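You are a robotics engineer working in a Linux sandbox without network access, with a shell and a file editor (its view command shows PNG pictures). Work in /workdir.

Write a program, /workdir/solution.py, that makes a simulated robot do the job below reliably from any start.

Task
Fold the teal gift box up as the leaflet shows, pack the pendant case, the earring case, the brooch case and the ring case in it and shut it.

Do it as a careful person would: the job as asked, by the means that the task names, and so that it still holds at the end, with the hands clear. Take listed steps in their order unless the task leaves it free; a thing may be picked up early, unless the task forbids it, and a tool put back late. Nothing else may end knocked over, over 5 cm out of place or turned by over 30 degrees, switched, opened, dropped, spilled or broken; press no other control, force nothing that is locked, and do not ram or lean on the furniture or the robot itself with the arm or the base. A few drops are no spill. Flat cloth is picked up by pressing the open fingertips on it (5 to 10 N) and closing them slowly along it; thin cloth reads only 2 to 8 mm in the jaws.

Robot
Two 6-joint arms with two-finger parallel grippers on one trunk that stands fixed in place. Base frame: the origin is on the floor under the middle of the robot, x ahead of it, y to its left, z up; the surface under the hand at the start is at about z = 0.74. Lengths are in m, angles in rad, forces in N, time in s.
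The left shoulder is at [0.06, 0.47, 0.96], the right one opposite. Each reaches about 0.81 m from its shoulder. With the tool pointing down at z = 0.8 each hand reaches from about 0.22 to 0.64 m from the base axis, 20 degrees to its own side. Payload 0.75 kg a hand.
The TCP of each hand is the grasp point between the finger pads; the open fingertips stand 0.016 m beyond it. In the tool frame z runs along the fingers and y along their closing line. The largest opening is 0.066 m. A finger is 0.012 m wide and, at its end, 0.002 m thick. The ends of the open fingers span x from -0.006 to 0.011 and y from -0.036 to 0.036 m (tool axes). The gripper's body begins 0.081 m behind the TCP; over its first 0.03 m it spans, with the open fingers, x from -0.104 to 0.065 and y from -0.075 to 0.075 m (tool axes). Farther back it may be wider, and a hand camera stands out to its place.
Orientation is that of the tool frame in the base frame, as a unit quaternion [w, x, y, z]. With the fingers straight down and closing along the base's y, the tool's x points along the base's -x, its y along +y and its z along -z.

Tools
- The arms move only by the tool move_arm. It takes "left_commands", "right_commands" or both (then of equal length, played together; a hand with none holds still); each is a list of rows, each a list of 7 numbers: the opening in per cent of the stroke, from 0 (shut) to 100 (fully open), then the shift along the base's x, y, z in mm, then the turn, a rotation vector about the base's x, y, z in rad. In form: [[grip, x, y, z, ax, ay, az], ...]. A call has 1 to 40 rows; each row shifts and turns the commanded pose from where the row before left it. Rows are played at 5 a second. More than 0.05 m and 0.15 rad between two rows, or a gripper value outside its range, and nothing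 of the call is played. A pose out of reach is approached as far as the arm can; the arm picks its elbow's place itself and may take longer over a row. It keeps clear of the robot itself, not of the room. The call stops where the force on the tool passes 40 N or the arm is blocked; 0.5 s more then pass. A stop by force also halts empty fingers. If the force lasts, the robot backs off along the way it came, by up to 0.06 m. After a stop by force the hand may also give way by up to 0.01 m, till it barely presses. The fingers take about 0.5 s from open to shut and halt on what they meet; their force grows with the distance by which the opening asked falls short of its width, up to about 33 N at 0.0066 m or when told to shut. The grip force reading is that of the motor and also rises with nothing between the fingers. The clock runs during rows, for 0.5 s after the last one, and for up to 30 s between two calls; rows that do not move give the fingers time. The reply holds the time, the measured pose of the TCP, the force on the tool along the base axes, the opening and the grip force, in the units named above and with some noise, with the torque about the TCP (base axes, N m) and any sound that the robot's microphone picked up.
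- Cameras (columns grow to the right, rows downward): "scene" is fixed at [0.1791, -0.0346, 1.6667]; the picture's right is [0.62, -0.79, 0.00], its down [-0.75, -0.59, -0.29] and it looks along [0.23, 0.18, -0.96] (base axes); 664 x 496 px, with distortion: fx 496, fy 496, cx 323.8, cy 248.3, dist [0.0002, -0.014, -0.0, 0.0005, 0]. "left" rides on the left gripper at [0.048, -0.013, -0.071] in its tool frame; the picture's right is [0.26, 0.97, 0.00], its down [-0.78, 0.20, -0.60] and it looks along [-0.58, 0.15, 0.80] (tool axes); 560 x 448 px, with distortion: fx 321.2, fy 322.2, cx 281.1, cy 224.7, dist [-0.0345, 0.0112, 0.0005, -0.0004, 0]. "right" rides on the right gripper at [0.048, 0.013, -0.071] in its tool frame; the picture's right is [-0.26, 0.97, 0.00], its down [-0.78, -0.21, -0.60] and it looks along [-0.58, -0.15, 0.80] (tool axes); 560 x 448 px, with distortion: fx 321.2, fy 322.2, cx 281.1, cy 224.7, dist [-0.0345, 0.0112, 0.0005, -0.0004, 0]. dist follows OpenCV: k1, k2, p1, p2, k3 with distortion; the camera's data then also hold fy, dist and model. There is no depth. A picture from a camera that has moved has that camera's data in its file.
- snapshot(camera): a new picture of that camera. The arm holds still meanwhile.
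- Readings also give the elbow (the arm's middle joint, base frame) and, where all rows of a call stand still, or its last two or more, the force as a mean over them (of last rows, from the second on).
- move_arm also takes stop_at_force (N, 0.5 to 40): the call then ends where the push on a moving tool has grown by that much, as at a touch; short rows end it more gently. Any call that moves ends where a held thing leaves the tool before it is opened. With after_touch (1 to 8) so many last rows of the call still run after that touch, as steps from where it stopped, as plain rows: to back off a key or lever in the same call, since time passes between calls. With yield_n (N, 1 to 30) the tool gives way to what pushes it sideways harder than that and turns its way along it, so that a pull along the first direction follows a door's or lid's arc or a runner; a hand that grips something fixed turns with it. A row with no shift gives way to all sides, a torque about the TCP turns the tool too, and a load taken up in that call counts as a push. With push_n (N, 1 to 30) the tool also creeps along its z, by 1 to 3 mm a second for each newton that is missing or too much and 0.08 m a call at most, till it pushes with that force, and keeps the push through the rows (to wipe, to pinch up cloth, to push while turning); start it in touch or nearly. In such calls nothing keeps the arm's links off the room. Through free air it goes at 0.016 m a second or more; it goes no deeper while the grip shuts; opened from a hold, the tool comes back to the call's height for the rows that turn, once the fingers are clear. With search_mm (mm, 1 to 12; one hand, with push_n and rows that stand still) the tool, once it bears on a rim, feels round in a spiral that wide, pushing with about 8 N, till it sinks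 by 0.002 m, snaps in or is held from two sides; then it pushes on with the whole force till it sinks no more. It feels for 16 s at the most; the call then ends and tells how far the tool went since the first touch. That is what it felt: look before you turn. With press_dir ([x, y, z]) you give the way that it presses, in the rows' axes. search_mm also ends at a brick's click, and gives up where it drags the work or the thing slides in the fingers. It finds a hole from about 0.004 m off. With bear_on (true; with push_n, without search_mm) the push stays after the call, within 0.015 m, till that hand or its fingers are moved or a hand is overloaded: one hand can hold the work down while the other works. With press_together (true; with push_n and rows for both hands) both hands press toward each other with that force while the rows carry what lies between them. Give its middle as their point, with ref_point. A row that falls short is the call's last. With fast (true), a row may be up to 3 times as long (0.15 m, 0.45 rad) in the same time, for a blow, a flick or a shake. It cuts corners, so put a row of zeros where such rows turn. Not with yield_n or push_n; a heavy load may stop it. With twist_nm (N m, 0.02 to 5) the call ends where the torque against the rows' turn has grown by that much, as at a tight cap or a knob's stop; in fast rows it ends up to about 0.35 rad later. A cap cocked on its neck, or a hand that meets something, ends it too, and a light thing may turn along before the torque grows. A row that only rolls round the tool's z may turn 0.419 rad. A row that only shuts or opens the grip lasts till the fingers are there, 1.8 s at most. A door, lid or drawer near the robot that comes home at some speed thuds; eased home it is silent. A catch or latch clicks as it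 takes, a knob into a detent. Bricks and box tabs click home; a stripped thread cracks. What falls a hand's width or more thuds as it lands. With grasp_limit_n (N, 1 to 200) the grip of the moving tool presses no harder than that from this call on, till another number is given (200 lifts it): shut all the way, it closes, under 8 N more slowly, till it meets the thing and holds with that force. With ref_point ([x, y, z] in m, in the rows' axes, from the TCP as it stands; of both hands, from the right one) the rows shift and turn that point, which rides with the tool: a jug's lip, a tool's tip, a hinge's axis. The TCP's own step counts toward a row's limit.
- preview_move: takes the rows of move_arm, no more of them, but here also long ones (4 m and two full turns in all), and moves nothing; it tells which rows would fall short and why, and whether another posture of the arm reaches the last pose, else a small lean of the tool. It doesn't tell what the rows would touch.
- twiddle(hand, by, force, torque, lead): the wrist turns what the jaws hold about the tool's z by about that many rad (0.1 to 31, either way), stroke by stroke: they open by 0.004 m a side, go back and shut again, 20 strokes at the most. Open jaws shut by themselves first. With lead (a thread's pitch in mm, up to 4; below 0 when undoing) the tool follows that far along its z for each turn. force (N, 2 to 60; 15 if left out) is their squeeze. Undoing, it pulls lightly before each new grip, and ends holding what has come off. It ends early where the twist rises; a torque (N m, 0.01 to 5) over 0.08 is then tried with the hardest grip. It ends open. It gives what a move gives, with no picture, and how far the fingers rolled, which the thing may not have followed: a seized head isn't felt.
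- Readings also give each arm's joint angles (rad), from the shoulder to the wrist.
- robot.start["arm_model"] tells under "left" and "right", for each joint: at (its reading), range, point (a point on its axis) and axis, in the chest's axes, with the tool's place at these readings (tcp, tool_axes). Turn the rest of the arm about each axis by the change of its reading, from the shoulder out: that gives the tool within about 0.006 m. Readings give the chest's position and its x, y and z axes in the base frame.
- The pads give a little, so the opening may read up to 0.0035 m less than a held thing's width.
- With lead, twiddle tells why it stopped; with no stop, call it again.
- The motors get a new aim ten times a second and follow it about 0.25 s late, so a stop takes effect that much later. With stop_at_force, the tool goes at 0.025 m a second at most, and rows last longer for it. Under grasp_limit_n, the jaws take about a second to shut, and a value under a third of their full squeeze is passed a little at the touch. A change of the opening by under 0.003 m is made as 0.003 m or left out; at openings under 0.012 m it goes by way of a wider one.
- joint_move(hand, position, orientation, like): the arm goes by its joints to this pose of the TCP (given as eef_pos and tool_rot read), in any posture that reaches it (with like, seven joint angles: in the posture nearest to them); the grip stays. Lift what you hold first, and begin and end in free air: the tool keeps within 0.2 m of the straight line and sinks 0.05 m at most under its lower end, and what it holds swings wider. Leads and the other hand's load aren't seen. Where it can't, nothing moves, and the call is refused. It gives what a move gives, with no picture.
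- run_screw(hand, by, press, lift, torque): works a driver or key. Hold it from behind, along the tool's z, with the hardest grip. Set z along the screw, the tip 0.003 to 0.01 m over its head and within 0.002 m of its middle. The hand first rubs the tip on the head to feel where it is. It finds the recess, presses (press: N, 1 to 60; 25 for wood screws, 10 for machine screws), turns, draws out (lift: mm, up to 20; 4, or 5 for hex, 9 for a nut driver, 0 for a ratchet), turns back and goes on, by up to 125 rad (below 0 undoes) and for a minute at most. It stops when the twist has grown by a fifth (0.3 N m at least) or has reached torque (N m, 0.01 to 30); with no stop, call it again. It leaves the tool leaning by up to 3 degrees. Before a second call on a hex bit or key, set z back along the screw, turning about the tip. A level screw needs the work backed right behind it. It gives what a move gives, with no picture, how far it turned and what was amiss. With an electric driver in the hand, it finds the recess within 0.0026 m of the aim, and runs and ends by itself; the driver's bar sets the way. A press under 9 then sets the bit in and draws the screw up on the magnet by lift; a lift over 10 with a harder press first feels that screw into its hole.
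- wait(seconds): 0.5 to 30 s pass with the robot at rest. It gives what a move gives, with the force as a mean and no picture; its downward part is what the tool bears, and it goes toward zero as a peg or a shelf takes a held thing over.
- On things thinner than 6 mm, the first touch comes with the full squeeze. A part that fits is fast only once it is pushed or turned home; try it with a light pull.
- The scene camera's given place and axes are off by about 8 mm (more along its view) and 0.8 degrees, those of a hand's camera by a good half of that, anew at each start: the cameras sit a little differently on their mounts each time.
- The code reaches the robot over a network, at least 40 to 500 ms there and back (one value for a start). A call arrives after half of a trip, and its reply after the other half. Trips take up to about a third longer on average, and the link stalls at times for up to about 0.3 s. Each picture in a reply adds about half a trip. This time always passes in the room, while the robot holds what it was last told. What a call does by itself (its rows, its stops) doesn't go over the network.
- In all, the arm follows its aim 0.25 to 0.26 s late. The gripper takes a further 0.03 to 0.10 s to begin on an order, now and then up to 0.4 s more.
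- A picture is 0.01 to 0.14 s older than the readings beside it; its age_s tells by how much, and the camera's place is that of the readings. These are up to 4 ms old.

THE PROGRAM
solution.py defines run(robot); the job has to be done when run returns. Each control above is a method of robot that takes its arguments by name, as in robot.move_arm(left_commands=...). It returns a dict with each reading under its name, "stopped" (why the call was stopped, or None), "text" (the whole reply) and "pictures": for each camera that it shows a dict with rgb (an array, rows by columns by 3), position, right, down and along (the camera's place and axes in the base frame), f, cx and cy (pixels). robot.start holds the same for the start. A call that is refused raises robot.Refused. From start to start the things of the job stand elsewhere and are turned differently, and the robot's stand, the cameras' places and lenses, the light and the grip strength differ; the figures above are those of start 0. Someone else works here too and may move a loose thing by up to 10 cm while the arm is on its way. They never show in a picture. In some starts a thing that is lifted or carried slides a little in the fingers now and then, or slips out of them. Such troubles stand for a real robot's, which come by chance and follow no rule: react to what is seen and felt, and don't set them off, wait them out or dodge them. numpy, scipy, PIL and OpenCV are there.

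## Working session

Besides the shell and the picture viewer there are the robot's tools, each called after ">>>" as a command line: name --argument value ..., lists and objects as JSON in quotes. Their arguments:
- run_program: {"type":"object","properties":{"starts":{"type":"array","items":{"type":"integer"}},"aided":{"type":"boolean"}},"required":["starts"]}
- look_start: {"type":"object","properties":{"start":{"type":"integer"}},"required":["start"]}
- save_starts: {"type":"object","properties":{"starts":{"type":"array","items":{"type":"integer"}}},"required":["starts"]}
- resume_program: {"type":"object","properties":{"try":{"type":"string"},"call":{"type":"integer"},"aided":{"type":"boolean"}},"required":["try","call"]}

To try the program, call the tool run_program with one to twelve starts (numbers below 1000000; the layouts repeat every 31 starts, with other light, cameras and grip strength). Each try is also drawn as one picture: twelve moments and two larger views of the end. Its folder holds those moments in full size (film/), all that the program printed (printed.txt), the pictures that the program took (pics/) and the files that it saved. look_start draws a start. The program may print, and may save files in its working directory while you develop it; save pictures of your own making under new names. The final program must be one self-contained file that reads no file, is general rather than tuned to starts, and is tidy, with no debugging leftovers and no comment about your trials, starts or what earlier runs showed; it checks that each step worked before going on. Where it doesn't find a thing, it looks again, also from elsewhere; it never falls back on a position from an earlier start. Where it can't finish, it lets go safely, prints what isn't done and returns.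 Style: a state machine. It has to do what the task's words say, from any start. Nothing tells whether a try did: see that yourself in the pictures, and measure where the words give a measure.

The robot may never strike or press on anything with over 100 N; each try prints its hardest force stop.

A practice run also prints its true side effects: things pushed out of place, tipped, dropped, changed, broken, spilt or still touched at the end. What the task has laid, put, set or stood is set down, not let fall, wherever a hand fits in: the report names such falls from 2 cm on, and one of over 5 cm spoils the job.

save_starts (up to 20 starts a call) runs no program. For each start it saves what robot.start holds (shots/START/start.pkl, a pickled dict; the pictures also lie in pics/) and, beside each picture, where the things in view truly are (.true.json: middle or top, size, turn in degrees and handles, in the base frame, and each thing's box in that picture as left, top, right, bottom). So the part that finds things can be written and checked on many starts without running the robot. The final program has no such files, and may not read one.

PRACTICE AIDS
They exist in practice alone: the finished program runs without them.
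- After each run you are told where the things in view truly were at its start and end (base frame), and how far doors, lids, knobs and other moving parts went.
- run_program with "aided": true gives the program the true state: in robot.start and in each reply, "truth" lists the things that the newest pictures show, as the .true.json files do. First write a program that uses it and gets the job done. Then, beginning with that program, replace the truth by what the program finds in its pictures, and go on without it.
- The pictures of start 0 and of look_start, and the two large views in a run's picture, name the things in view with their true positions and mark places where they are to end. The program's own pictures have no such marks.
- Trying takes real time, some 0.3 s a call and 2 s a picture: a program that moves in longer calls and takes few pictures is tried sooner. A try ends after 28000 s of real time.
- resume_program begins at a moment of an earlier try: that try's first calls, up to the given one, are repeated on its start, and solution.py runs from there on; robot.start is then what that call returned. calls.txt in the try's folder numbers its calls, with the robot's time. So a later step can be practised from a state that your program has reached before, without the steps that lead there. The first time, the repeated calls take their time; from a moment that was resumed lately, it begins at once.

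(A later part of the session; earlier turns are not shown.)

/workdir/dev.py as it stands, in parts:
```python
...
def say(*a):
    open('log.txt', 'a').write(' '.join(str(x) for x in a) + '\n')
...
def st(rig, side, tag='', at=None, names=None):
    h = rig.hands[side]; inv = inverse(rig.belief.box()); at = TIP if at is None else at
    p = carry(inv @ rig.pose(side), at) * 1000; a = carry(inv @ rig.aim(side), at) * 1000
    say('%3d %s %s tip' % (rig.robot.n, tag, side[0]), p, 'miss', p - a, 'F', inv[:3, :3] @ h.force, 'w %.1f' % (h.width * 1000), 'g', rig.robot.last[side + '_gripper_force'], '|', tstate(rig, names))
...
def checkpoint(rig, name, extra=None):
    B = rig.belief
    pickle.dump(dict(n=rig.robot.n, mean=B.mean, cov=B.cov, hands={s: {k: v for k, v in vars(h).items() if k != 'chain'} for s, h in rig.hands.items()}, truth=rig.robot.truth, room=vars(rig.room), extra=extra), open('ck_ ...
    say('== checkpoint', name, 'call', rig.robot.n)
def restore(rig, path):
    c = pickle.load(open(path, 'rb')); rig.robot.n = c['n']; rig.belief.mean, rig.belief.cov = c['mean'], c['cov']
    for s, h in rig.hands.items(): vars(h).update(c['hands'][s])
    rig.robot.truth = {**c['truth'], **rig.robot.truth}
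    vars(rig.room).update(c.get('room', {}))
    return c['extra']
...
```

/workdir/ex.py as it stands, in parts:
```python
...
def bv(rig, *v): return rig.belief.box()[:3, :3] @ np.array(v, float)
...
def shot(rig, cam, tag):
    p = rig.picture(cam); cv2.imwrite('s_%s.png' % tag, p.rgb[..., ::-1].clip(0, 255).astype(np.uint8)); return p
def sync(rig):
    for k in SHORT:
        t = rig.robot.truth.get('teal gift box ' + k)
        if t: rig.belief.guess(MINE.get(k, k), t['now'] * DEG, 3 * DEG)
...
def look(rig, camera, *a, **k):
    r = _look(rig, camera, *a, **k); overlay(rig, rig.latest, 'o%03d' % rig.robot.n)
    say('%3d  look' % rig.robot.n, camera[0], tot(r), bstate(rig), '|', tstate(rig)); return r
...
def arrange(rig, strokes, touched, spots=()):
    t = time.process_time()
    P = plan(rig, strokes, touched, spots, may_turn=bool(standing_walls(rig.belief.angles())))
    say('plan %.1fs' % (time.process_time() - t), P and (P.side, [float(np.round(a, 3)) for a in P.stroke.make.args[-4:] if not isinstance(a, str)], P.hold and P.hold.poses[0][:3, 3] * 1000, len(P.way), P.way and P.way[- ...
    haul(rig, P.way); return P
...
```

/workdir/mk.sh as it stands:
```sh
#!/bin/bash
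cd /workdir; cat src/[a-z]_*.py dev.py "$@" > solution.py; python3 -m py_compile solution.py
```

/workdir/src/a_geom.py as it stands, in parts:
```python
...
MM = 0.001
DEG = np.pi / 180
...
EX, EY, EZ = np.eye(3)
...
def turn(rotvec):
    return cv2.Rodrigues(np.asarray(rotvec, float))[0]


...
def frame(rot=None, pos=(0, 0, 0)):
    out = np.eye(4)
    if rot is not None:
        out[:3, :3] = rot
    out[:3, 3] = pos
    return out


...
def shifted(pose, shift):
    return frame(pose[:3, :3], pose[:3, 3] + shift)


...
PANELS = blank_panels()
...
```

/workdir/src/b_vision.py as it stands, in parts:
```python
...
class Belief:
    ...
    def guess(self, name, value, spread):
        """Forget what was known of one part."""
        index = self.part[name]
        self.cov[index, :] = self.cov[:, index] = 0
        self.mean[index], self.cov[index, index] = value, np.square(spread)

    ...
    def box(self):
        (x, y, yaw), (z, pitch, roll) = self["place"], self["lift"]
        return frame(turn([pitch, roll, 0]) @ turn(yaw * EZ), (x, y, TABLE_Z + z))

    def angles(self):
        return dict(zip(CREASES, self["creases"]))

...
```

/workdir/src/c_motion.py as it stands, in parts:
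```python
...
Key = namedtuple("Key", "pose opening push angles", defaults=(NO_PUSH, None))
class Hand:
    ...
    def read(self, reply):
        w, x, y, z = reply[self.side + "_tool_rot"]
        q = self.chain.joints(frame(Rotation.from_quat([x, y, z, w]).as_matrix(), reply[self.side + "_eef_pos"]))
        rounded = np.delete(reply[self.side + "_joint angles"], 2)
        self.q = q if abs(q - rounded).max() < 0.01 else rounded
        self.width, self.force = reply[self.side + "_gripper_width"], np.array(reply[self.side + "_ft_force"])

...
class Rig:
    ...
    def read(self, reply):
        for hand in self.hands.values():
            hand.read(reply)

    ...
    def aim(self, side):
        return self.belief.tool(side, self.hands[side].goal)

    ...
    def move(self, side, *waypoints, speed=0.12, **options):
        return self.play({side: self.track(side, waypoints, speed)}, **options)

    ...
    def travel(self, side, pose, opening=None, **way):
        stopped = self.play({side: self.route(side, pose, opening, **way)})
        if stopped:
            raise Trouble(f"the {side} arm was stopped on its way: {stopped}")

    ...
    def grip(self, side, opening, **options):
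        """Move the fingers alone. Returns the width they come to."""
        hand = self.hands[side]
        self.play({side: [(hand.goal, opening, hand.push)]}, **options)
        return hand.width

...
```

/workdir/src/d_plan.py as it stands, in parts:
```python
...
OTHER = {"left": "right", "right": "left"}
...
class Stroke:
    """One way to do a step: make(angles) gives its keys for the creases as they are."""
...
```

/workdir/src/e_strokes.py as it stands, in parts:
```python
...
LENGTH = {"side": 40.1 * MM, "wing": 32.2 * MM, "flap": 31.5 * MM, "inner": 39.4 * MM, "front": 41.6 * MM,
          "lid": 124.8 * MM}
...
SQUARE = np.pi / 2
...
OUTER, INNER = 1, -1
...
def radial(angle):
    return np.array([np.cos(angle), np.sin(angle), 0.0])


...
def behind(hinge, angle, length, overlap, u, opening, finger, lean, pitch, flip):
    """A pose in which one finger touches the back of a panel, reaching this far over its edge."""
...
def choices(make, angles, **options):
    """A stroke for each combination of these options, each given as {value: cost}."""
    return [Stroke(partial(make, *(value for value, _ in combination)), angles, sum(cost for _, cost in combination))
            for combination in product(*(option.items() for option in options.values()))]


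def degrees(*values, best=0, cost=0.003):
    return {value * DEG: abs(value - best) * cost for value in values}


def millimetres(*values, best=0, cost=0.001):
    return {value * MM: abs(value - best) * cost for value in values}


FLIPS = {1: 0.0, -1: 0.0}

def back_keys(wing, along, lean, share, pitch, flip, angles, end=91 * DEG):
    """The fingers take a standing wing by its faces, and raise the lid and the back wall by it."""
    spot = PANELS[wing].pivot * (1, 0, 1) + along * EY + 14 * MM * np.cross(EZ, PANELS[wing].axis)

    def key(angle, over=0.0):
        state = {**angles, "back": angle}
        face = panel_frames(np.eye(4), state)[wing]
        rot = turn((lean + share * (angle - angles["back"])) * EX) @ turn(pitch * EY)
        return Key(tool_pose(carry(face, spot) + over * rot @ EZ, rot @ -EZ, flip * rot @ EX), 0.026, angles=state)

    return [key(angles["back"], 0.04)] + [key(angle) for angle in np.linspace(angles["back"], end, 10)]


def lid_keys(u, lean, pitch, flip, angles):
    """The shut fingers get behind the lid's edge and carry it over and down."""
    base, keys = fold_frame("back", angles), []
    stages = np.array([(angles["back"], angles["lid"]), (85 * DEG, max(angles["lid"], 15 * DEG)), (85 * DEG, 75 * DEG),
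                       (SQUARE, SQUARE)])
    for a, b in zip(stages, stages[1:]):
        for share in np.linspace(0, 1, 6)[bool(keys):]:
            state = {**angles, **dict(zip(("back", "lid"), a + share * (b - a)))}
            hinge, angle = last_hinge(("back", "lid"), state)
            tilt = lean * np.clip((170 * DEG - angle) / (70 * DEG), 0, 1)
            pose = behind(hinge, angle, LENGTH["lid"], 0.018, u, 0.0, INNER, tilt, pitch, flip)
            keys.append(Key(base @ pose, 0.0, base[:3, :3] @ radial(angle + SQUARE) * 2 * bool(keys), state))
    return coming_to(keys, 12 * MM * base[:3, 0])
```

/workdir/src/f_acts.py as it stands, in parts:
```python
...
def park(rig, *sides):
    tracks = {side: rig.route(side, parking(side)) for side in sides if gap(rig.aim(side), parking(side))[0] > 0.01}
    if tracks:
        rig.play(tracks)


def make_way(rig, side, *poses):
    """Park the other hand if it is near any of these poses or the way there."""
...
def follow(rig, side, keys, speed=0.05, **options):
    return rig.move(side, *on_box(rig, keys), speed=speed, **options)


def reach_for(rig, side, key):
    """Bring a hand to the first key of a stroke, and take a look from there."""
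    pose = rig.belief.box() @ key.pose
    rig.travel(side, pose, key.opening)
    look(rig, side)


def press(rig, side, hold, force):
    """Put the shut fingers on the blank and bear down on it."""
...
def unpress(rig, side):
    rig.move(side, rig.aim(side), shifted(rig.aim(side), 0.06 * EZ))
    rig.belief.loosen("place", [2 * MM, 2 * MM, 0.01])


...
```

```bash
cd /workdir && python3 dry.py 14 100000 | tail -22 | cut -c1-200
```

```text
420 to 88 84 l tip [  0.  -37.5  58.3] miss [ 0. -0.  0.] F [-0.7  0.5  1.1] w 3.0 g 0.0 | box 374 -7 741 y-25 t0? LB 82? RB 82? fr 89? top 80? bk 36? lid 0? Lw 77? Rw 90? flap 85?
421 to 89 87 l tip [  0.  -39.1  50.8] miss [-0.  0.  0.] F [-0.7  0.5  1.1] w 3.0 g 0.0 | box 374 -7 741 y-25 t0? LB 82? RB 82? fr 89? top 80? bk 36? lid 0? Lw 77? Rw 90? flap 85?
422 to 90 90 l tip [  0.  -40.2  43.2] miss [ 0. -0.  0.] F [-0.7  0.5  1.1] w 3.0 g 0.0 | box 374 -7 741 y-25 t0? LB 82? RB 82? fr 89? top 80? bk 36? lid 0? Lw 77? Rw 90? flap 85?
423 press l tip [  0.  -40.2  43.2] miss [-0. -0.  0.] F [-0.7  0.5  1.1] w 3.0 g 0.0 | box 374 -7 741 y-25 t0? LB 82? RB 82? fr 89? top 80? bk 36? lid 0? Lw 77? Rw 90? flap 85?
== checkpoint shut call 423
425 up l tip [ -0.  -40.2  53.2] miss [ 0. -0.  0.] F [-0.7  0.5  1.1] w 3.0 g 0.0 | box 374 -7 741 y-25 t0? LB 82? RB 82? fr 89? top 80? bk 36? lid 0? Lw 77? Rw 90? flap 85?
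Traceback (most recent call last):
  File "solution.py", line 1469, in run
    try: test(rig)
         ~~~~^^^^^
  File "solution.py", line 1568, in test
    rig.move(s, shifted(rig.aim(s), 0.1 * EZ)); st(rig, s, 'up', names=LN)
    ~~~~~~~~^^^^^^^^^^^^^^^^^^^^^^^^^^^^^^^^^^
  File "solution.py", line 774, in move
    return self.play({side: self.track(side, waypoints, speed)}, **options)
                            ~~~~~~~~~~^^^^^^^^^^^^^^^^^^^^^^^^
  File "solution.py", line 767, in track
    raise Trouble(f"the {side} hand cannot reach {key.pose[:3, 3].round(3)}")
Trouble: the left hand cannot reach [ 0.4 -0.   0.9]


rows 141
```

```bash
cd /workdir && sed -i 's/shifted(rig.aim(s), 0.1 \* EZ)/shifted(rig.aim(s), 0.04 * EZ)/' e14.py && ./mk.sh ex.py e14.py && python3 dry.py 14 100000 | grep -E "plan|Error|File|rows|\('" | cut -c1-250
```

```text
  File "solution.py", line 1469, in run
  File "solution.py", line 1568, in test
  File "solution.py", line 774, in move
  File "solution.py", line 767, in track
plan 0.3s ('left', [0.0, 0.611, 0.0, 1.0], array([  4.8, -70.7,  56.9]), 0, [])
  File "solution.py", line 1469, in run
  File "solution.py", line 1568, in test
  File "solution.py", line 774, in move
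  File "solution.py", line 767, in track
rows 141
```

>>> resume_program --try "039_start14" --call 405 --aided true

```text
start 14: the program ran to its end; ended at 979 s after 21 calls; force stops 1, the hardest at 40 N; side effects: set box lid is still touched; picture: runs/041_start14/film.png
truly, at the start (base frame, m): teal gift box middle [0.374, 0.113, 0.741], turned -55.0 degrees; pendant case middle [0.412, -0.235, 0.752], turned 6.0 degrees; teal gift box inside top [0.376, 0.114, 0.743], turned -55.0 degrees; earring case middle [0.494, -0.232, 0.752], turned -4.0 degrees; brooch case middle [0.409, -0.155, 0.752], turned -1.0 degrees; ring case middle [0.491, -0.152, 0.752], turned 10.0 degrees; order tray middle [0.451, -0.193, 0.744], turned 2.0 degrees; polishing cloth middle [0.458, -0.447, 0.756], its own corners [[0.374, -0.413, 0.741], [0.354, -0.495, 0.742], [0.524, -0.445, 0.741], [0.495, -0.322, 0.741]], 32% lying open; teal gift box front wall middle [0.303, 0.063, 0.741], turned to -0.0 degrees (shut 90.0, open 0.0); teal gift box wall top middle [0.284, 0.05, 0.741], turned to -0.0 degrees (shut 90.0, open 0.0); teal gift box inner wall middle [0.265, 0.037, 0.741], turned to 0.0 degrees (shut 90.0, open 0.0); teal gift box left front ear middle [0.241, 0.15, 0.741], turned to -0.0 degrees (shut 90.0, open 0.0); teal gift box left side middle [0.313, 0.2, 0.741], turned to 0.0 degrees (shut 90.0, open 0.0); teal gift box right front ear middle [0.363, -0.025, 0.741], turned to -0.0 degrees (shut 90.0, open 0.0); teal gift box right side middle [0.435, 0.026, 0.741], turned to 0.0 degrees (shut 90.0, open 0.0); teal gift box back wall middle [0.445, 0.163, 0.741], turned to -0.0 degrees (shut 90.0, open 0.0)
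truly, at the end (base frame, m): teal gift box middle [0.357, -0.065, 0.741], turned -17.0 degrees; pendant case middle [0.428, -0.284, 0.752], turned 14.0 degrees; teal gift box inside top [0.357, -0.063, 0.743], turned -17.0 degrees; earring case middle [0.508, -0.271, 0.752], turned 4.0 degrees; brooch case middle [0.415, -0.206, 0.752], turned 7.0 degrees; ring case middle [0.495, -0.193, 0.752], turned 18.0 degrees; teal gift box lid middle [0.365, -0.038, 0.83], turned to 38.3 degrees (shut 90.0, open 0.0); teal gift box lid flap middle [0.35, -0.087, 0.869], turned to 84.8 degrees (shut 90.0, open 0.0); teal gift box right lid wing middle [0.44, -0.075, 0.823], turned to 89.7 degrees (shut 90.0, open 0.0); teal gift box left lid wing middle [0.279, -0.025, 0.823], turned to 75.4 degrees (shut 90.0, open 0.0); teal gift box back wall middle [0.376, -0.001, 0.762], turned to 90.2 degrees (shut 90.0, open 0.0); teal gift box wall top middle [0.338, -0.126, 0.782], turned to 80.3 degrees (shut 90.0, open 0.0); teal gift box right back ear middle [0.437, -0.023, 0.762], turned to 89.6 degrees (shut 90.0, open 0.0); teal gift box inner wall middle [0.339, -0.122, 0.763], turned to 98.5 degrees (shut 90.0, open 0.0); teal gift box right side middle [0.44, -0.09, 0.762], turned to 88.5 degrees (shut 90.0, open 0.0); teal gift box front wall middle [0.337, -0.129, 0.762], turned to 89.3 degrees (shut 90.0, open 0.0)
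truly, parts that move: teal gift box front wall turns from 90 (shut) to 0 (open) degrees: -0 at the start, -0 to 90.7 on the way, 89.3 at the end; teal gift box wall top turns from 90 (shut) to 0 (open) degrees: -0 at the start, -0 to 80.5 on the way, 80.3 at the end; teal gift box inner wall turns from 90 (shut) to 0 (open) degrees: 0 at the start, 0 to 98.5 on the way, 98.5 at the end; teal gift box left front ear turns from 90 (shut) to 0 (open) degrees: -0 at the start, -0 to -0 on the way, -0 at the end; teal gift box left side turns from 90 (shut) to 0 (open) degrees: 0 at the start, 0 to 88.5 on the way, 87.8 at the end; teal gift box right front ear turns from 90 (shut) to 0 (open) degrees: -0 at the start, -0 to -0 on the way, -0 at the end; teal gift box right side turns from 90 (shut) to 0 (open) degrees: 0 at the start, 0 to 88.5 on the way, 88.5 at the end; teal gift box back wall turns from 90 (shut) to 0 (open) degrees: -0 at the start, -0 to 90.8 on the way, 90.2 at the end
e "solution.py", line 1469, in run
    try: test(rig)
         ~~~~^^^^^
  File "solution.py", line 1568, in test
    rig.move(s, shifted(rig.aim(s), 0.04 * EZ)); st(rig, s, 'up', names=LN)
    ~~~~~~~~^^^^^^^^^^^^^^^^^^^^^^^^^^^^^^^^^^^
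  File "solution.py", line 774, in move
    return self.play({side: self.track(side, waypoints, speed)}, **options)
                            ~~~~~~~~~~^^^^^^^^^^^^^^^^^^^^^^^^
  File "solution.py", line 767, in track
    raise Trouble(f"the {side} hand cannot reach {key.pose[:3, 3].round(3)}")
<run_path>.Trouble: the left hand cannot reach [ 0.4 -0.1  0.9]
```

```bash
cd /workdir && ./L 200
```

```text
/workdir/runs/041_start14/
plan 0.3s ('left', [0.0, 0.611, 0.0, 1.0], array([  4.8, -70.7,  56.9]), 0, [])
407 hold r tip [ -0.4 -59.3  47.3] miss [ 1.5 -0.1  0.1] F [-0.3 -4.8 21.1] w 0.0 g 25.7 | box 374 -6 741 y-25 t0 LB 82 RB 82 fr 90 top 80 bk 35 lid 0? Lw 77? Rw 90? flap 85?
409 to 45 3 l tip [  0.7 171.5 108.3] miss [ 0.7 -4.2  3.2] F [ 0.4 -0.4 -2.3] w 0.0 g 22.6 | box 375 -6 741 y-25 t0 LB 82? RB 85 fr 91 top 80 bk 48 lid 2 Lw 77 Rw 90 flap 85
410 to 65 9 l tip [ -0.3 111.5 141. ] miss [-0.3 -4.7  1.2] F [-1.2  0.5 -3. ] w 0.0 g 22.6 | box 375 -6 741 y-25 t0 LB 82? RB 88 fr 91 top 80 bk 70 lid 5 Lw 77 Rw 90 flap 85
411 to 85 15 l tip [ -3.4  51.2 146.9] miss [-3.4 -3.3 -0.3] F [-5.9  3.5  0.2] w 0.0 g 22.8 | box 375 -6 742 y-25 t0 LB 82? RB 90 fr 91 top 80 bk 91 lid 9 Lw 77 Rw 90 flap 85
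412 to 85 27 l tip [ -1.2  31.6 141.3] miss [-1.2 -1.1 -0.3] F [-7.4  4.8  0.8] w 0.0 g 22.9 | box 375 -6 742 y-25 t0 LB 82? RB 90 fr 91 top 80 bk 91 lid 20 Lw 77 Rw 90 flap 85
413 to 85 51 l tip [ -1.2  -7.8 115.9] miss [-1.2 -2.7 -1.6] F [-7.   5.3  0.3] w 0.0 g 22.6 | box 375 -6 742 y-25 t0 LB 82? RB 90 fr 91 top 80 bk 91 lid 45 Lw 77 Rw 90 flap 85
414 left l tip [ -1.7  -9.4 116.3] miss [-1.7 -4.3 -1.2] F [-7.   5.8  0.3] w 0.0 g 22.5 | box 373 -8 741 y-25 t0 LB 90 RB 90 fr 89 top 80 bk 91 lid 45 Lw 77 Rw 90 flap 85
== checkpoint half call 415
416 to 85 63 l tip [  1.3 -22.2 111.7] miss [ 1.3 -2.9 11.7] F [-8.3  8.8 10.7] w 0.0 g 22.9 | box 370 -22 741 y-25 t0 LB 90 RB 90 fr 89 top 80 bk 91 lid 46 Lw 76 Rw 90 flap 85
417 to 85 75 l tip [  4.8 -30.3 104.9] miss [ 4.8 -0.7 24.9] F [-12.1  10.9  18.8] w 0.0 g 22.5 | box 367 -37 741 y-26 t0 LB 90 RB 90 fr 89 top 80 bk 91 lid 46 Lw 75 Rw 90 flap 85
418 to 86 78 l tip [  6.5 -32.9 104.4] miss [ 6.5 -0.2 31.5] F [-12.4  11.4  21.5] w 0.0 g 22.8 | box 367 -40 741 y-26 t0 LB 91 RB 90 fr 89 top 80 bk 91 lid 46 Lw 75 Rw 90 flap 85
419 to 87 81 l tip [  7.9 -36.1 104.4] miss [ 7.9 -0.8 38.7] F [-12.2  12.3  24.5] w 0.0 g 22.7 | box 368 -44 741 y-26 t0 LB 91? RB 90 fr 89 top 80 bk 91 lid 46 Lw 75 Rw 90 flap 85
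420 to 88 84 l tip [ 10.1 -38.2 104.1] miss [10.1 -0.7 45.8] F [-14.6  15.3  28.1] w 0.0 g 22.6 | box 368 -47 741 y-26 t0 LB 91? RB 90 fr 89 top 80 bk 91 lid 46 Lw 75 Rw 90 flap 85
421 to 89 87 l tip [ 12.3 -40.9 104. ] miss [12.3 -1.8 53.2] F [-15.9  14.5  30.5] w 0.0 g 22.6 | box 369 -50 741 y-26 t0 LB 92 RB 91 fr 89 top 80 bk 91 lid 46 Lw 75 Rw 90 flap 85
   ! 422 move_arm stopped in row 1 (left hand): the force on the tool passed its limit at 40 N (the readings are from after the stop); the commanded pose is now the measured one ['stopped in row 1 (le
423 to 90 90 l tip [ 14.2 -44.1 106.9] miss [ 0.2 -0.5  0.3] F [ 6.3 -4.7  1. ] w 0.0 g 22.6 | box 367 -57 741 y-24 t0 LB 90 RB 90 fr 89 top 80 bk 91 lid 44 Lw 76 Rw 90 flap 85
424 press l tip [ 12.2 -43.5 102.3] miss [-1.7  0.  -4.3] F [ 0.7 -0.   1.4] w 0.0 g 22.9 | box 364 -60 741 y-21 t0 LB 90 RB 90 fr 89 top 80 bk 91 lid 44 Lw 75 Rw 90 flap 85
== checkpoint shut call 424
426 up l tip [ 11.3 -43.4 107.8] miss [-2.7  0.2 -8.8] F [-6.1  4.4  0.9] w 0.0 g 23.1 | box 357 -65 741 y-17 t0 LB 90? RB 90 fr 89 top 80 bk 90 lid 38 Lw 75 Rw 90 flap 85
Traceback (most recent call last):
  File "solution.py", line 1469, in run
    try: test(rig)
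         ~~~~^^^^^
  File "solution.py", line 1568, in test
    rig.move(s, shifted(rig.aim(s), 0.04 * EZ)); st(rig, s, 'up', names=LN)
    ~~~~~~~~^^^^^^^^^^^^^^^^^^^^^^^^^^^^^^^^^^^
  File "solution.py", line 774, in move
    return self.play({side: self.track(side, waypoints, speed)}, **options)
                            ~~~~~~~~~~^^^^^^^^^^^^^^^^^^^^^^^^
  File "solution.py", line 767, in track
    raise Trouble(f"the {side} hand cannot reach {key.pose[:3, 3].round(3)}")
<run_path>.Trouble: the left hand cannot reach [ 0.4 -0.1  0.9]
```

```bash
cd /workdir && python3 - <<'EOF'
s=open('src/e_strokes.py').read()
s=s.replace("def back_keys(wing, along, lean, share, pitch, flip, angles, end=91 * DEG):","def back_keys(wing, along, lean, share, flip, angles, end=91 * DEG):")
s=s.replace("@ turn(pitch * EY)\n","@ turn(8 * DEG * PANELS[wing].axis)\n")
open('src/e_strokes.py','w').write(s)
EOF
cat > e15.py <<'EOF'
LN = ('bk', 'lid', 'Lw', 'Rw', 'flap', 'LB', 'RB', 'fr', 'top')
TOP = lambda xs: [(0.0, np.array([x, -62.5, 44]) * MM) for x in xs]
def part_keys(n, *a): return lid_keys(*a)[:n]
def test(rig):
    restore(rig, '/workdir/runs/038_start14/ck_flap.pkl'); B = rig.belief; A = B.angles()
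    S = choices(back_keys, A, wing={'left wing': 0, 'right wing': 0}, along=millimetres(155, 170, best=170), lean=degrees(0, 15), share={0.3: 0.05, 0.5: 0}, flip=FLIPS)
    P = arrange(rig, S, ['left wing', 'right wing'], TOP((0, -60, 60)))
    s = P.side; N = 22; press(rig, OTHER[s], P.hold, N)
    reach_for(rig, s, P.stroke.keys[0]); K = P.stroke.make(B.angles())
    follow(rig, s, K[:2]); rig.grip(s, 0.0, grasp_limit_n=8); st(rig, s, 'pinch', names=LN)
    for part in (K[2:5], K[5:8], K[8:]):
        follow(rig, s, [k._replace(opening=0.0) for k in part], 0.06); st(rig, s, 'to %.0f' % (part[-1].angles['back'] / DEG), names=LN)
    follow(rig, s, [k._replace(opening=0.0) for k in K[::-1] if k.angles['back'] > 35 * DEG], 0.08); rig.grip(s, 0.026, grasp_limit_n=200); st(rig, s, 'back', names=LN)
    rig.move(s, rig.aim(s) @ frame(None, (0, 0, -0.04))); st(rig, s, 'off', names=LN); sync(rig); look(rig, s)
    unpress(rig, OTHER[s]); park(rig, 'left', 'right'); look(rig, 'scene'); sync(rig)
    checkpoint(rig, 'back'); A = B.angles()
    if os.getcwd() == '/tmp/dry': B.guess('back', 36 * DEG, 0.01); A = B.angles()
    S = choices(partial(part_keys, 11), A, u=millimetres(0), lean=degrees(25, 35, best=30), pitch=degrees(0, -15, 15, -30, 30, cost=0.006), flip=FLIPS)
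    P = arrange(rig, S, ['lid', 'flap'], TOP((0, -30, 30))); s = P.side; o = OTHER[s]
    press(rig, o, P.hold, 22)
    K = lid_keys(*P.stroke.make.args[1:], B.angles()); rig.travel(s, B.box() @ K[0].pose, 0.0, height=0.2)
    for i, j in ((1, 11), (11, 12), (12, 13), (13, 14), (14, 15)):
        follow(rig, s, K[i:j], 0.05); st(rig, s, 'to %.0f %.0f' % (K[j - 1].angles['back'] / DEG, K[j - 1].angles['lid'] / DEG), names=LN)
        if j == 11:
            checkpoint(rig, 'held', [tuple(k) for k in K])
            rig.move(o, rig.aim(o), shifted(rig.aim(o), bv(rig, 0, -0.005, 0.015)), shifted(rig.aim(o), bv(rig, 0, -0.05, 0.04))); st(rig, s, 'left', names=LN)
        checkpoint(rig, 'k%d' % j, [tuple(k) for k in K])
    shot(rig, o, 'flap')
EOF
./mk.sh ex.py e15.py && python3 dry.py 14 100000 | grep -E "plan|Error|Trouble|rows|\('" | cut -c1-250
```

```text
plan 5.2s ('left', [0.17, 0.0, 0.5, 1.0], array([ 68.2, -67.3,  56.9]), 6, array([390.1,  47.3, -35.5]))
plan 0.3s ('left', [0.0, 0.611, 0.0, 1.0], array([-27.7, -66.4,  59.4]), 0, [])
rows 282
```

>>> resume_program --try "038_start14" --call 370 --aided true

```text
start 14: the program ran to its end; ended at 940 s after 35 calls; force stops 0; side effects: set box lid is still touched; picture: runs/042_start14/film.png
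truly, at the start (base frame, m): teal gift box middle [0.374, 0.113, 0.741], turned -55.0 degrees; pendant case middle [0.412, -0.235, 0.752], turned 6.0 degrees; teal gift box inside top [0.376, 0.114, 0.743], turned -55.0 degrees; earring case middle [0.494, -0.232, 0.752], turned -4.0 degrees; brooch case middle [0.409, -0.155, 0.752], turned -1.0 degrees; ring case middle [0.491, -0.152, 0.752], turned 10.0 degrees; order tray middle [0.451, -0.193, 0.744], turned 2.0 degrees; polishing cloth middle [0.458, -0.447, 0.756], its own corners [[0.374, -0.413, 0.741], [0.354, -0.495, 0.742], [0.524, -0.445, 0.741], [0.495, -0.322, 0.741]], 32% lying open; teal gift box front wall middle [0.303, 0.063, 0.741], turned to -0.0 degrees (shut 90.0, open 0.0); teal gift box wall top middle [0.284, 0.05, 0.741], turned to -0.0 degrees (shut 90.0, open 0.0); teal gift box inner wall middle [0.265, 0.037, 0.741], turned to 0.0 degrees (shut 90.0, open 0.0); teal gift box left front ear middle [0.241, 0.15, 0.741], turned to -0.0 degrees (shut 90.0, open 0.0); teal gift box left side middle [0.313, 0.2, 0.741], turned to 0.0 degrees (shut 90.0, open 0.0); teal gift box right front ear middle [0.363, -0.025, 0.741], turned to -0.0 degrees (shut 90.0, open 0.0); teal gift box right side middle [0.435, 0.026, 0.741], turned to 0.0 degrees (shut 90.0, open 0.0); teal gift box back wall middle [0.445, 0.163, 0.741], turned to -0.0 degrees (shut 90.0, open 0.0)
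truly, at the end (base frame, m): teal gift box middle [0.384, 0.04, 0.741], turned -35.0 degrees; pendant case middle [0.422, -0.269, 0.752], turned 12.0 degrees; earring case middle [0.503, -0.258, 0.752], turned 2.0 degrees; brooch case middle [0.411, -0.19, 0.752], turned 5.0 degrees; ring case middle [0.492, -0.179, 0.752], turned 16.0 degrees; teal gift box lid flap middle [0.349, -0.01, 0.796], turned to 74.4 degrees (shut 90.0, open 0.0); teal gift box lid middle [0.387, 0.045, 0.796], turned to 76.0 degrees (shut 90.0, open 0.0); teal gift box wall top middle [0.347, -0.012, 0.782], turned to 81.1 degrees (shut 90.0, open 0.0); teal gift box inner wall middle [0.349, -0.008, 0.763], turned to 97.8 degrees (shut 90.0, open 0.0); teal gift box front wall middle [0.345, -0.014, 0.762], turned to 89.3 degrees (shut 90.0, open 0.0); teal gift box right lid wing middle [0.451, -0.007, 0.782], turned to 89.7 degrees (shut 90.0, open 0.0); teal gift box left front ear middle [0.296, 0.024, 0.762], turned to 89.5 degrees (shut 90.0, open 0.0); teal gift box left lid wing middle [0.317, 0.088, 0.782], turned to 90.4 degrees (shut 90.0, open 0.0); teal gift box right side middle [0.455, -0.01, 0.762], turned to 88.5 degrees (shut 90.0, open 0.0); teal gift box left side middle [0.312, 0.09, 0.762], turned to 88.5 degrees (shut 90.0, open 0.0); teal gift box back wall middle [0.422, 0.095, 0.762], turned to 90.6 degrees (shut 90.0, open 0.0)
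truly, parts that move: teal gift box front wall turns from 90 (shut) to 0 (open) degrees: -0 at the start, -0 to 90.8 on the way, 89.3 at the end; teal gift box wall top turns from 90 (shut) to 0 (open) degrees: -0 at the start, -0 to 81.1 on the way, 81.1 at the end; teal gift box inner wall turns from 90 (shut) to 0 (open) degrees: 0 at the start, 0 to 98.3 on the way, 97.8 at the end; teal gift box left front ear turns from 90 (shut) to 0 (open) degrees: -0 at the start, -0 to 90.8 on the way, 89.5 at the end; teal gift box left side turns from 90 (shut) to 0 (open) degrees: 0 at the start, 0 to 88.6 on the way, 88.5 at the end; teal gift box right front ear turns from 90 (shut) to 0 (open) degrees: -0 at the start, -0 to -0 on the way, -0 at the end; teal gift box right side turns from 90 (shut) to 0 (open) degrees: 0 at the start, 0 to 88.5 on the way, 88.5 at the end; teal gift box back wall turns from 90 (shut) to 0 (open) degrees: -0 at the start, -0.2 to 90.6 on the way, 90.6 at the end
```

```bash
cd /workdir && ./L 200
```

```text
/workdir/runs/042_start14/
plan 5.4s ('left', [0.17, 0.0, 0.5, 1.0], array([ 68.2, -67.3,  56.9]), 6, array([390.1,  47.3, -35.5]))
373  look l 83/104 434 -44 y24.7 | box 437 -43 742 y25 t0 Ls 88 Rs 88 LF 90 RF 90? LB 81 RB 81 fr 89 top 80 in 98 Lw 90 Rw 90? flap 85?
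379  look l 74/96 387 42 y-35.4 | box 385 45 742 y-35 t0 Ls 88 Rs 88 LF 90 RF 90? LB 81 RB 81 fr 89 top 80 in 98 Lw 90 Rw 90? flap 85?
383  look l 73/81 387 43 y-35.1 | box 386 47 741 y-35 t0 Ls 88? Rs 88 LF 90 RF 90? LB 81 RB 81? fr 90 top 80 in 98 Lw 90 Rw 90? flap 85
385 pinch l tip [-81.9 168.   13.7] miss [-0.2 -2.2 -0.6] F [3.8 0.3 3. ] w 2.2 g 18.6 | box 386 47 742 y-35 t0 LB 81 RB 81? fr 90 top 81 bk -0 lid -0 Lw 97 Rw 90? flap 85
386 to 30 l tip [-82.7 151.1  63.7] miss [-0.9  1.7 -1.4] F [-2.9  3.7 -5.2] w 2.5 g 7.3 | box 386 48 746 y-34 t4 LB 81 RB 81 fr 91 top 81 bk 16 lid 7 Lw 98 Rw 90? flap 85
387 to 61 l tip [-82.7 108.2  97.6] miss [-1.   2.5 -0.7] F [-8.1  6.4  0.3] w 3.1 g 9.1 | box 386 48 746 y-34 t4 LB 85 RB 81? fr 91 top 81 bk 47 lid 9 Lw 97 Rw 90? flap 85
388 to 91 l tip [-82.3  50.8 101. ] miss [-0.6 -0.3 -3.7] F [-9.   5.5  1.1] w 3.6 g 6.5 | box 386 48 744 y-34 t2 LB 89 RB 81? fr 90 top 81 bk 85 lid 4 Lw 97 Rw 90? flap 85
390 back l tip [-81.8 134.1  80.1] miss [-0.  -2.8  1.4] F [ 5.1 -1.8 -1.9] w 25.8 g 0.1 | box 386 48 742 y-35 t1 LB 83 RB 83 fr 89 top 81 bk 36 lid 0 Lw 90 Rw 90? flap 85
391 off l tip [-78.3 120.1 116.6] miss [-2.1 -3.   0.8] F [-0.7  0.1 -3.2] w 25.8 g 0.1 | box 386 48 742 y-35 t1 LB 83 RB 83 fr 89 top 81 bk 36? lid 0 Lw 90 Rw 90? flap 85
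392  look l 96/99 387 43 y-35.0 | box 386 48 742 y-35 t1 Ls 88? Rs 88 LF 90 RF 90? LB 83 RB 83 fr 89 top 81 in 98 bk 36? lid 0 Lw 90 Rw 90? flap 85
395  look s 286/323 387 44 y-35.5 | box 386 47 741 y-35 t0 Ls 88 Rs 88? LF 90? RF 90? LB 83 RB 83? fr 89? top 81? in 98? bk 35 Lw 90 Rw 90? flap 85
== checkpoint back call 395
plan 0.3s ('left', [0.0, 0.436, 0.0, 1.0], array([ 38.2, -67.3,  56.9]), 0, [])
399 to 85 51 l tip [ -1.1  -6.7 117.8] miss [-1.1 -1.7  0.2] F [-8.1  4.   0.7] w 0.0 g 26.0 | box 386 47 742 y-35 t0 LB 83? RB 83? fr 91 top 81 bk 91 lid 44 Lw 90 Rw 90 flap 85
== checkpoint held call 399
400 left l tip [ -0.7  -7.9 117.9] miss [-0.7 -3.   0.3] F [-5.1  2.4  1.4] w 0.0 g 25.4 | box 385 45 741 y-35 t0 LB 83? RB 83? fr 89 top 81 bk 91 lid 44 Lw 90 Rw 90 flap 85
== checkpoint k11 call 400
401 to 85 63 l tip [ -1.1 -23.9 100.4] miss [-1.1 -4.7  0.3] F [-8.1  2.8  0.7] w 0.0 g 25.5 | box 383 43 741 y-35 t0 LB 83? RB 83? fr 89 top 81 bk 91 lid 56 Lw 90 Rw 90 flap 85
== checkpoint k12 call 401
402 to 85 75 l tip [ -0.6 -33.8  79.9] miss [-0.6 -4.2 -0.2] F [-8.8  3.4  1. ] w 0.0 g 25.9 | box 384 42 741 y-35 t0 LB 83? RB 83? fr 89 top 81 bk 91 lid 68 Lw 90 Rw 90 flap 85
== checkpoint k13 call 402
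403 to 86 78 l tip [ -2.3 -36.   72.2] miss [-2.3 -3.3 -0.7] F [-7.5  3.1  1.7] w 0.0 g 25.9 | box 383 43 741 y-35 t0 LB 83? RB 83? fr 89 top 81 bk 91? lid 73 Lw 90 Rw 90 flap 85
== checkpoint k14 call 403
404 to 87 81 l tip [ -0.1 -39.1  66.1] miss [-0.1 -3.8  0.4] F [-9.   4.2  2.5] w 0.0 g 26.0 | box 384 40 741 y-35 t0 LB 83? RB 83? fr 89 top 81 bk 91? lid 76 Lw 90 Rw 90 flap 74
== checkpoint k15 call 404
```

```bash
cd /workdir && python3 - <<'EOF'
s=open('src/e_strokes.py').read()
s=s.replace("def lid_keys(u, lean, pitch, flip, angles):","def lid_keys(overlap, u, lean, pitch, flip, angles):")
s=s.replace("""            tilt = lean * np.clip((170 * DEG - angle) / (70 * DEG), 0, 1)
            pose = behind(hinge, angle, LENGTH["lid"], 0.018, u, 0.0, INNER, tilt, pitch, flip)""","""            pose = behind(hinge, angle, LENGTH["lid"], overlap, u, 0.0, INNER, lean, pitch, flip)""")
s=s.replace("radial(angle + SQUARE) * 2 * bool(keys)","radial(angle + SQUARE) * 3 * bool(keys)")
open('src/e_strokes.py','w').write(s)
EOF
cat > e16.py <<'EOF'
LN = ('bk', 'lid', 'Lw', 'Rw', 'flap', 'LB', 'RB', 'fr', 'top')
def holds_on(spots, stages):
    return [Stroke(partial(pressing, spot, lean * DEG, -SQUARE, spin * DEG), stages[0], cost) for (cost, spot), lean, spin in product(spots, (40,), (0, 180))]
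def test(rig):
    restore(rig, '/workdir/runs/042_start14/ck_back.pkl'); B = rig.belief; A = B.angles()
    if os.getcwd() == '/tmp/dry': B.guess('back', 36 * DEG, 0.01); A = B.angles()
    S = choices(lid_keys, A, overlap=millimetres(45), u=millimetres(0, -30, 30), lean=degrees(20, 30, best=25), pitch=degrees(0, -15, 15, -30, 30, cost=0.006), flip=FLIPS)
    P = arrange(rig, S, ['lid', 'flap'], [(0.0, np.array([x, -63, 44]) * MM) for x in (0, -30, 30)]); s = P.side; o = OTHER[s]; say(P.hold.make.args)
    p = B.box() @ P.hold.poses[0]; make_way(rig, o, p); rig.travel(o, shifted(p, 0.03 * EZ), 0.0); look(rig, o)
    press(rig, o, P.hold, 22); st(rig, o, 'hold', names=LN); shot(rig, o, 'hold')
    K = P.stroke.make(B.angles()); rig.travel(s, B.box() @ K[0].pose, 0.0, height=0.17)
    for i, j in ((1, 11), (11, 12), (12, 13), (13, 14), (14, 15), (15, 16), (16, 17)):
        follow(rig, s, K[i:j], 0.05); st(rig, s, 'to %.0f %.0f' % (K[j - 1].angles['back'] / DEG, K[j - 1].angles['lid'] / DEG), names=LN)
        checkpoint(rig, 'k%d' % j, [tuple(k) for k in K])
    shot(rig, o, 'flap')
    rig.move(s, Key(rig.aim(s), 0.0, -10 * EZ)); st(rig, s, 'press', names=LN); st(rig, o, 'hold', names=LN)
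    rig.move(o, rig.aim(o), shifted(rig.aim(o), bv(rig, 0, -0.015, 0.015)), shifted(rig.aim(o), bv(rig, 0, -0.05, 0.04))); st(rig, s, 'left', names=LN)
    follow(rig, s, [K[-1]._replace(push=-15 * EZ)]); st(rig, s, 'press', names=LN); checkpoint(rig, 'shut'); shot(rig, o, 'shut')
    rig.move(s, rig.aim(s), shifted(rig.aim(s), 0.005 * EZ), speed=0.02); st(rig, s, 'up', names=LN)
    rig.move(s, shifted(rig.aim(s), 0.03 * EZ)); st(rig, s, 'up', names=LN)
EOF
./mk.sh ex.py e16.py && python3 dry.py 14 100000 | grep -E "plan|Error|Trouble|rows|\(" | cut -c1-250
```

```text
plan 2.1s ('left', [0.0, 0.524, 0.0, 1.0], array([ 30. , -72.5,  56.9]), 3, array([432. ,  43.6,  -5.5]))
(array([ 0. , -0.1,  0. ]), 0.6981317007977318, -1.5707963267948966, 0.0)
rows 163
```

>>> resume_program --try "042_start14" --call 395 --aided true

```text
start 14: the program ran to its end; ended at 968 s after 30 calls; force stops 1, the hardest at 40 N; side effects: set box lid is still touched; picture: runs/043_start14/film.png
truly, at the start (base frame, m): teal gift box middle [0.374, 0.113, 0.741], turned -55.0 degrees; pendant case middle [0.412, -0.235, 0.752], turned 6.0 degrees; teal gift box inside top [0.376, 0.114, 0.743], turned -55.0 degrees; earring case middle [0.494, -0.232, 0.752], turned -4.0 degrees; brooch case middle [0.409, -0.155, 0.752], turned -1.0 degrees; ring case middle [0.491, -0.152, 0.752], turned 10.0 degrees; order tray middle [0.451, -0.193, 0.744], turned 2.0 degrees; polishing cloth middle [0.458, -0.447, 0.756], its own corners [[0.374, -0.413, 0.741], [0.354, -0.495, 0.742], [0.524, -0.445, 0.741], [0.495, -0.322, 0.741]], 32% lying open; teal gift box front wall middle [0.303, 0.063, 0.741], turned to -0.0 degrees (shut 90.0, open 0.0); teal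 gift box wall top middle [0.284, 0.05, 0.741], turned to -0.0 degrees (shut 90.0, open 0.0); teal gift box inner wall middle [0.265, 0.037, 0.741], turned to 0.0 degrees (shut 90.0, open 0.0); teal gift box left front ear middle [0.241, 0.15, 0.741], turned to -0.0 degrees (shut 90.0, open 0.0); teal gift box left side middle [0.313, 0.2, 0.741], turned to 0.0 degrees (shut 90.0, open 0.0); teal gift box right front ear middle [0.363, -0.025, 0.741], turned to -0.0 degrees (shut 90.0, open 0.0); teal gift box right side middle [0.435, 0.026, 0.741], turned to 0.0 degrees (shut 90.0, open 0.0); teal gift box back wall middle [0.445, 0.163, 0.741], turned to -0.0 degrees (shut 90.0, open 0.0)
truly, at the end (base frame, m): teal gift box middle [0.432, 0.008, 0.741], turned -4.0 degrees; pendant case middle [0.422, -0.269, 0.752], turned 12.0 degrees; teal gift box inside top [0.432, 0.009, 0.743], turned -4.0 degrees; earring case middle [0.503, -0.258, 0.752], turned 2.0 degrees; brooch case middle [0.411, -0.19, 0.752], turned 5.0 degrees; ring case middle [0.492, -0.179, 0.752], turned 16.0 degrees; teal gift box lid middle [0.434, 0.027, 0.812], turned to 67.5 degrees (shut 90.0, open 0.0); teal gift box lid flap middle [0.429, -0.042, 0.841], turned to 40.7 degrees (shut 90.0, open 0.0); teal gift box left lid wing middle [0.351, 0.023, 0.801], turned to 90.4 degrees (shut 90.0, open 0.0); teal gift box back wall middle [0.437, 0.077, 0.761], turned to 81.9 degrees (shut 90.0, open 0.0); teal gift box right lid wing middle [0.515, 0.011, 0.801], turned to 89.7 degrees (shut 90.0, open 0.0); teal gift box wall top middle [0.428, -0.056, 0.782], turned to 80.7 degrees (shut 90.0, open 0.0); teal gift box inner wall middle [0.428, -0.052, 0.763], turned to 98.2 degrees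 (shut 90.0, open 0.0); teal gift box left back ear middle [0.373, 0.076, 0.762], turned to 88.7 degrees (shut 90.0, open 0.0); teal gift box right back ear middle [0.501, 0.066, 0.762], turned to 88.7 degrees (shut 90.0, open 0.0); teal gift box front wall middle [0.427, -0.059, 0.762], turned to 89.3 degrees (shut 90.0, open 0.0)
truly, parts that move: teal gift box front wall turns from 90 (shut) to 0 (open) degrees: -0 at the start, -0 to 90.8 on the way, 89.3 at the end; teal gift box wall top turns from 90 (shut) to 0 (open) degrees: -0 at the start, -0 to 80.7 on the way, 80.7 at the end; teal gift box inner wall turns from 90 (shut) to 0 (open) degrees: 0 at the start, 0 to 98.3 on the way, 98.2 at the end; teal gift box left front ear turns from 90 (shut) to 0 (open) degrees: -0 at the start, -0 to -0 on the way, -0 at the end; teal gift box left side turns from 90 (shut) to 0 (open) degrees: 0 at the start, 0 to 88.7 on the way, 88.7 at the end; teal gift box right front ear turns from 90 (shut) to 0 (open) degrees: -0 at the start, -0 to 90.7 on the way, 89.6 at the end; teal gift box right side turns from 90 (shut) to 0 (open) degrees: 0 at the start, 0 to 88.7 on the way, 88.7 at the end; teal gift box back wall turns from 90 (shut) to 0 (open) degrees: -0 at the start, -0.2 to 91.5 on the way, 81.9 at the end
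```

```bash
cd /workdir && ./L 200 | grep -v checkpoint
```

```text
/workdir/runs/043_start14/
plan 2.2s ('left', [0.0, 0.524, 0.0, 1.0], array([ 30. , -72.5,  56.9]), 3, array([432. ,  28.6,  -5.5]))
397  look l 48/50 386 44 y-35.4 | box 386 47 741 y-35 t0 Ls 88 Rs 88 LF 90? RF 90? LB 83 RB 83 fr 89 top 81 in 98? bk 35 Lw 90 Rw 90? flap 85?
403  look l 50/52 430 29 y-5.9 | box 431 33 741 y-6 t0 Ls 88 Rs 88 LF 90? RF 90? LB 83 RB 83 fr 89 top 81 in 98? bk 35 Lw 90 Rw 90? flap 85?
(array([ 0. , -0.1,  0. ]), 0.6981317007977318, -1.5707963267948966, 0.0)
406  look r 43/57 430 29 y-5.9 | box 431 33 741 y-6 t0 Ls 88 Rs 88 LF 90? RF 90 LB 83 RB 83 fr 89 top 81 in 98 bk 35 Lw 90? Rw 90? flap 85?
408 hold r tip [ 30.3 -58.8  47.2] miss [ 0.3  0.4 -0.1] F [-1.3 -1.1 20.7] w 0.0 g 25.3 | box 431 33 741 y-6 t0 LB 83 RB 83 fr 90 top 81 bk 35 lid 0? Lw 90? Rw 90? flap 85?
411 to 85 51 l tip [-2.4 13.1 97.9] miss [-2.4 -1.  -0.6] F [-5.   6.   2.4] w 0.0 g 25.3 | box 431 33 742 y-5 t1 LB 83? RB 83? fr 90 top 81 bk 91 lid 44 Lw 90 Rw 90 flap 85
412 to 85 63 l tip [-2.4  2.3 83.2] miss [-2.4 -1.  -2. ] F [-5.6  5.8  2.5] w 0.0 g 24.6 | box 431 33 742 y-5 t0 LB 83? RB 83? fr 90 top 81 bk 91 lid 58 Lw 90 Rw 90 flap 85
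413 to 85 75 l tip [-2.1 -2.4 73.8] miss [-2.1  2.   3.6] F [-11.8  13.5  11.7] w 0.0 g 25.2 | box 431 33 741 y-5 t0 LB 83? RB 83? fr 90 top 81 bk 91 lid 65 Lw 90 Rw 90 flap 84
414 to 86 78 l tip [-0.3 -3.3 73.3] miss [-0.3  3.6  8.3] F [-15.1  19.2  18.8] w 0.0 g 24.9 | box 432 32 741 y-6 t0 LB 83? RB 83? fr 90 top 81 bk 91 lid 65 Lw 90 Rw 90 flap 84
415 to 87 81 l tip [ 2.  -5.2 73.3] miss [ 2.   3.9 13.6] F [-17.1  22.   21.6] w 0.0 g 25.2 | box 434 30 741 y-6 t0 LB 83? RB 83? fr 89 top 81 bk 91 lid 65 Lw 90 Rw 90 flap 84
416 to 88 84 l tip [ 3.4 -6.7 73.6] miss [ 3.4  4.1 19.4] F [-18.8  23.4  24.5] w 0.0 g 24.5 | box 436 29 741 y-6 t0 LB 83? RB 83? fr 89 top 81 bk 92 lid 64 Lw 90 Rw 90 flap 85
   ! 417 move_arm stopped in row 1 (left hand): the force on the tool passed its limit at 40 N (the readings are from after the stop); the commanded pose is now the measured one ['stopped in row 1 (le
418 to 89 87 l tip [ 4.6 -7.2 74.2] miss [-0.   0.1  0.1] F [1.6 1.1 2.3] w 0.0 g 24.6 | box 438 27 741 y-6 t0 LB 83? RB 83? fr 90 top 81 bk 91 lid 65 Lw 90 Rw 90 flap 84
420 press l tip [ 4.7 -7.1 74.2] miss [-0.   0.2  0.1] F [1.4 1.1 6.5] w 0.0 g 25.5 | box 438 27 741 y-6 t0 LB 83? RB 83? fr 90 top 81 bk 91 lid 65 Lw 90 Rw 90 flap 84
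420 hold r tip [ 37.6 -64.   47.8] miss [ 7.6 -4.8  0.6] F [-1.3 -2.9  2.1] w 0.0 g 25.5 | box 438 27 741 y-6 t0 LB 83? RB 83? fr 90 top 81 bk 91 lid 65 Lw 90 Rw 90 flap 84
421 left l tip [ 5.  -6.4 74.6] miss [0.3 0.9 0.5] F [ 1.  -0.4  2.9] w 0.0 g 25.2 | box 438 27 741 y-5 t0 LB 90 RB 90 fr 89 top 81 bk 91 lid 65 Lw 90 Rw 90 flap 47
422 press l tip [ -0.7 -12.9  45.7] miss [-0.7  0.3  2.5] F [-8.9 10.2 17.5] w 0.0 g 24.7 | box 434 27 741 y-4 t0 LB 90 RB 90? fr 89 top 81 bk 91 lid 87 Lw 90 Rw 90 flap 11
424 up l tip [  0.8 -16.8  51.5] miss [ 0.8 -3.6  3.3] F [ 2.4 -0.9 -1.9] w 0.0 g 25.0 | box 435 23 741 y-4 t0 LB 90 RB 90? fr 89 top 81 bk 90 lid 83 Lw 90 Rw 90 flap 40
425 up l tip [ -0.9 -16.4  80.4] miss [-0.9 -3.2  2.2] F [ 1.7 -0.6 -1.5] w 0.0 g 25.1 | box 432 8 741 y-4 t0 LB 89 RB 89 fr 89 top 81 bk 82 lid 68 Lw 90 Rw 90 flap 41
```

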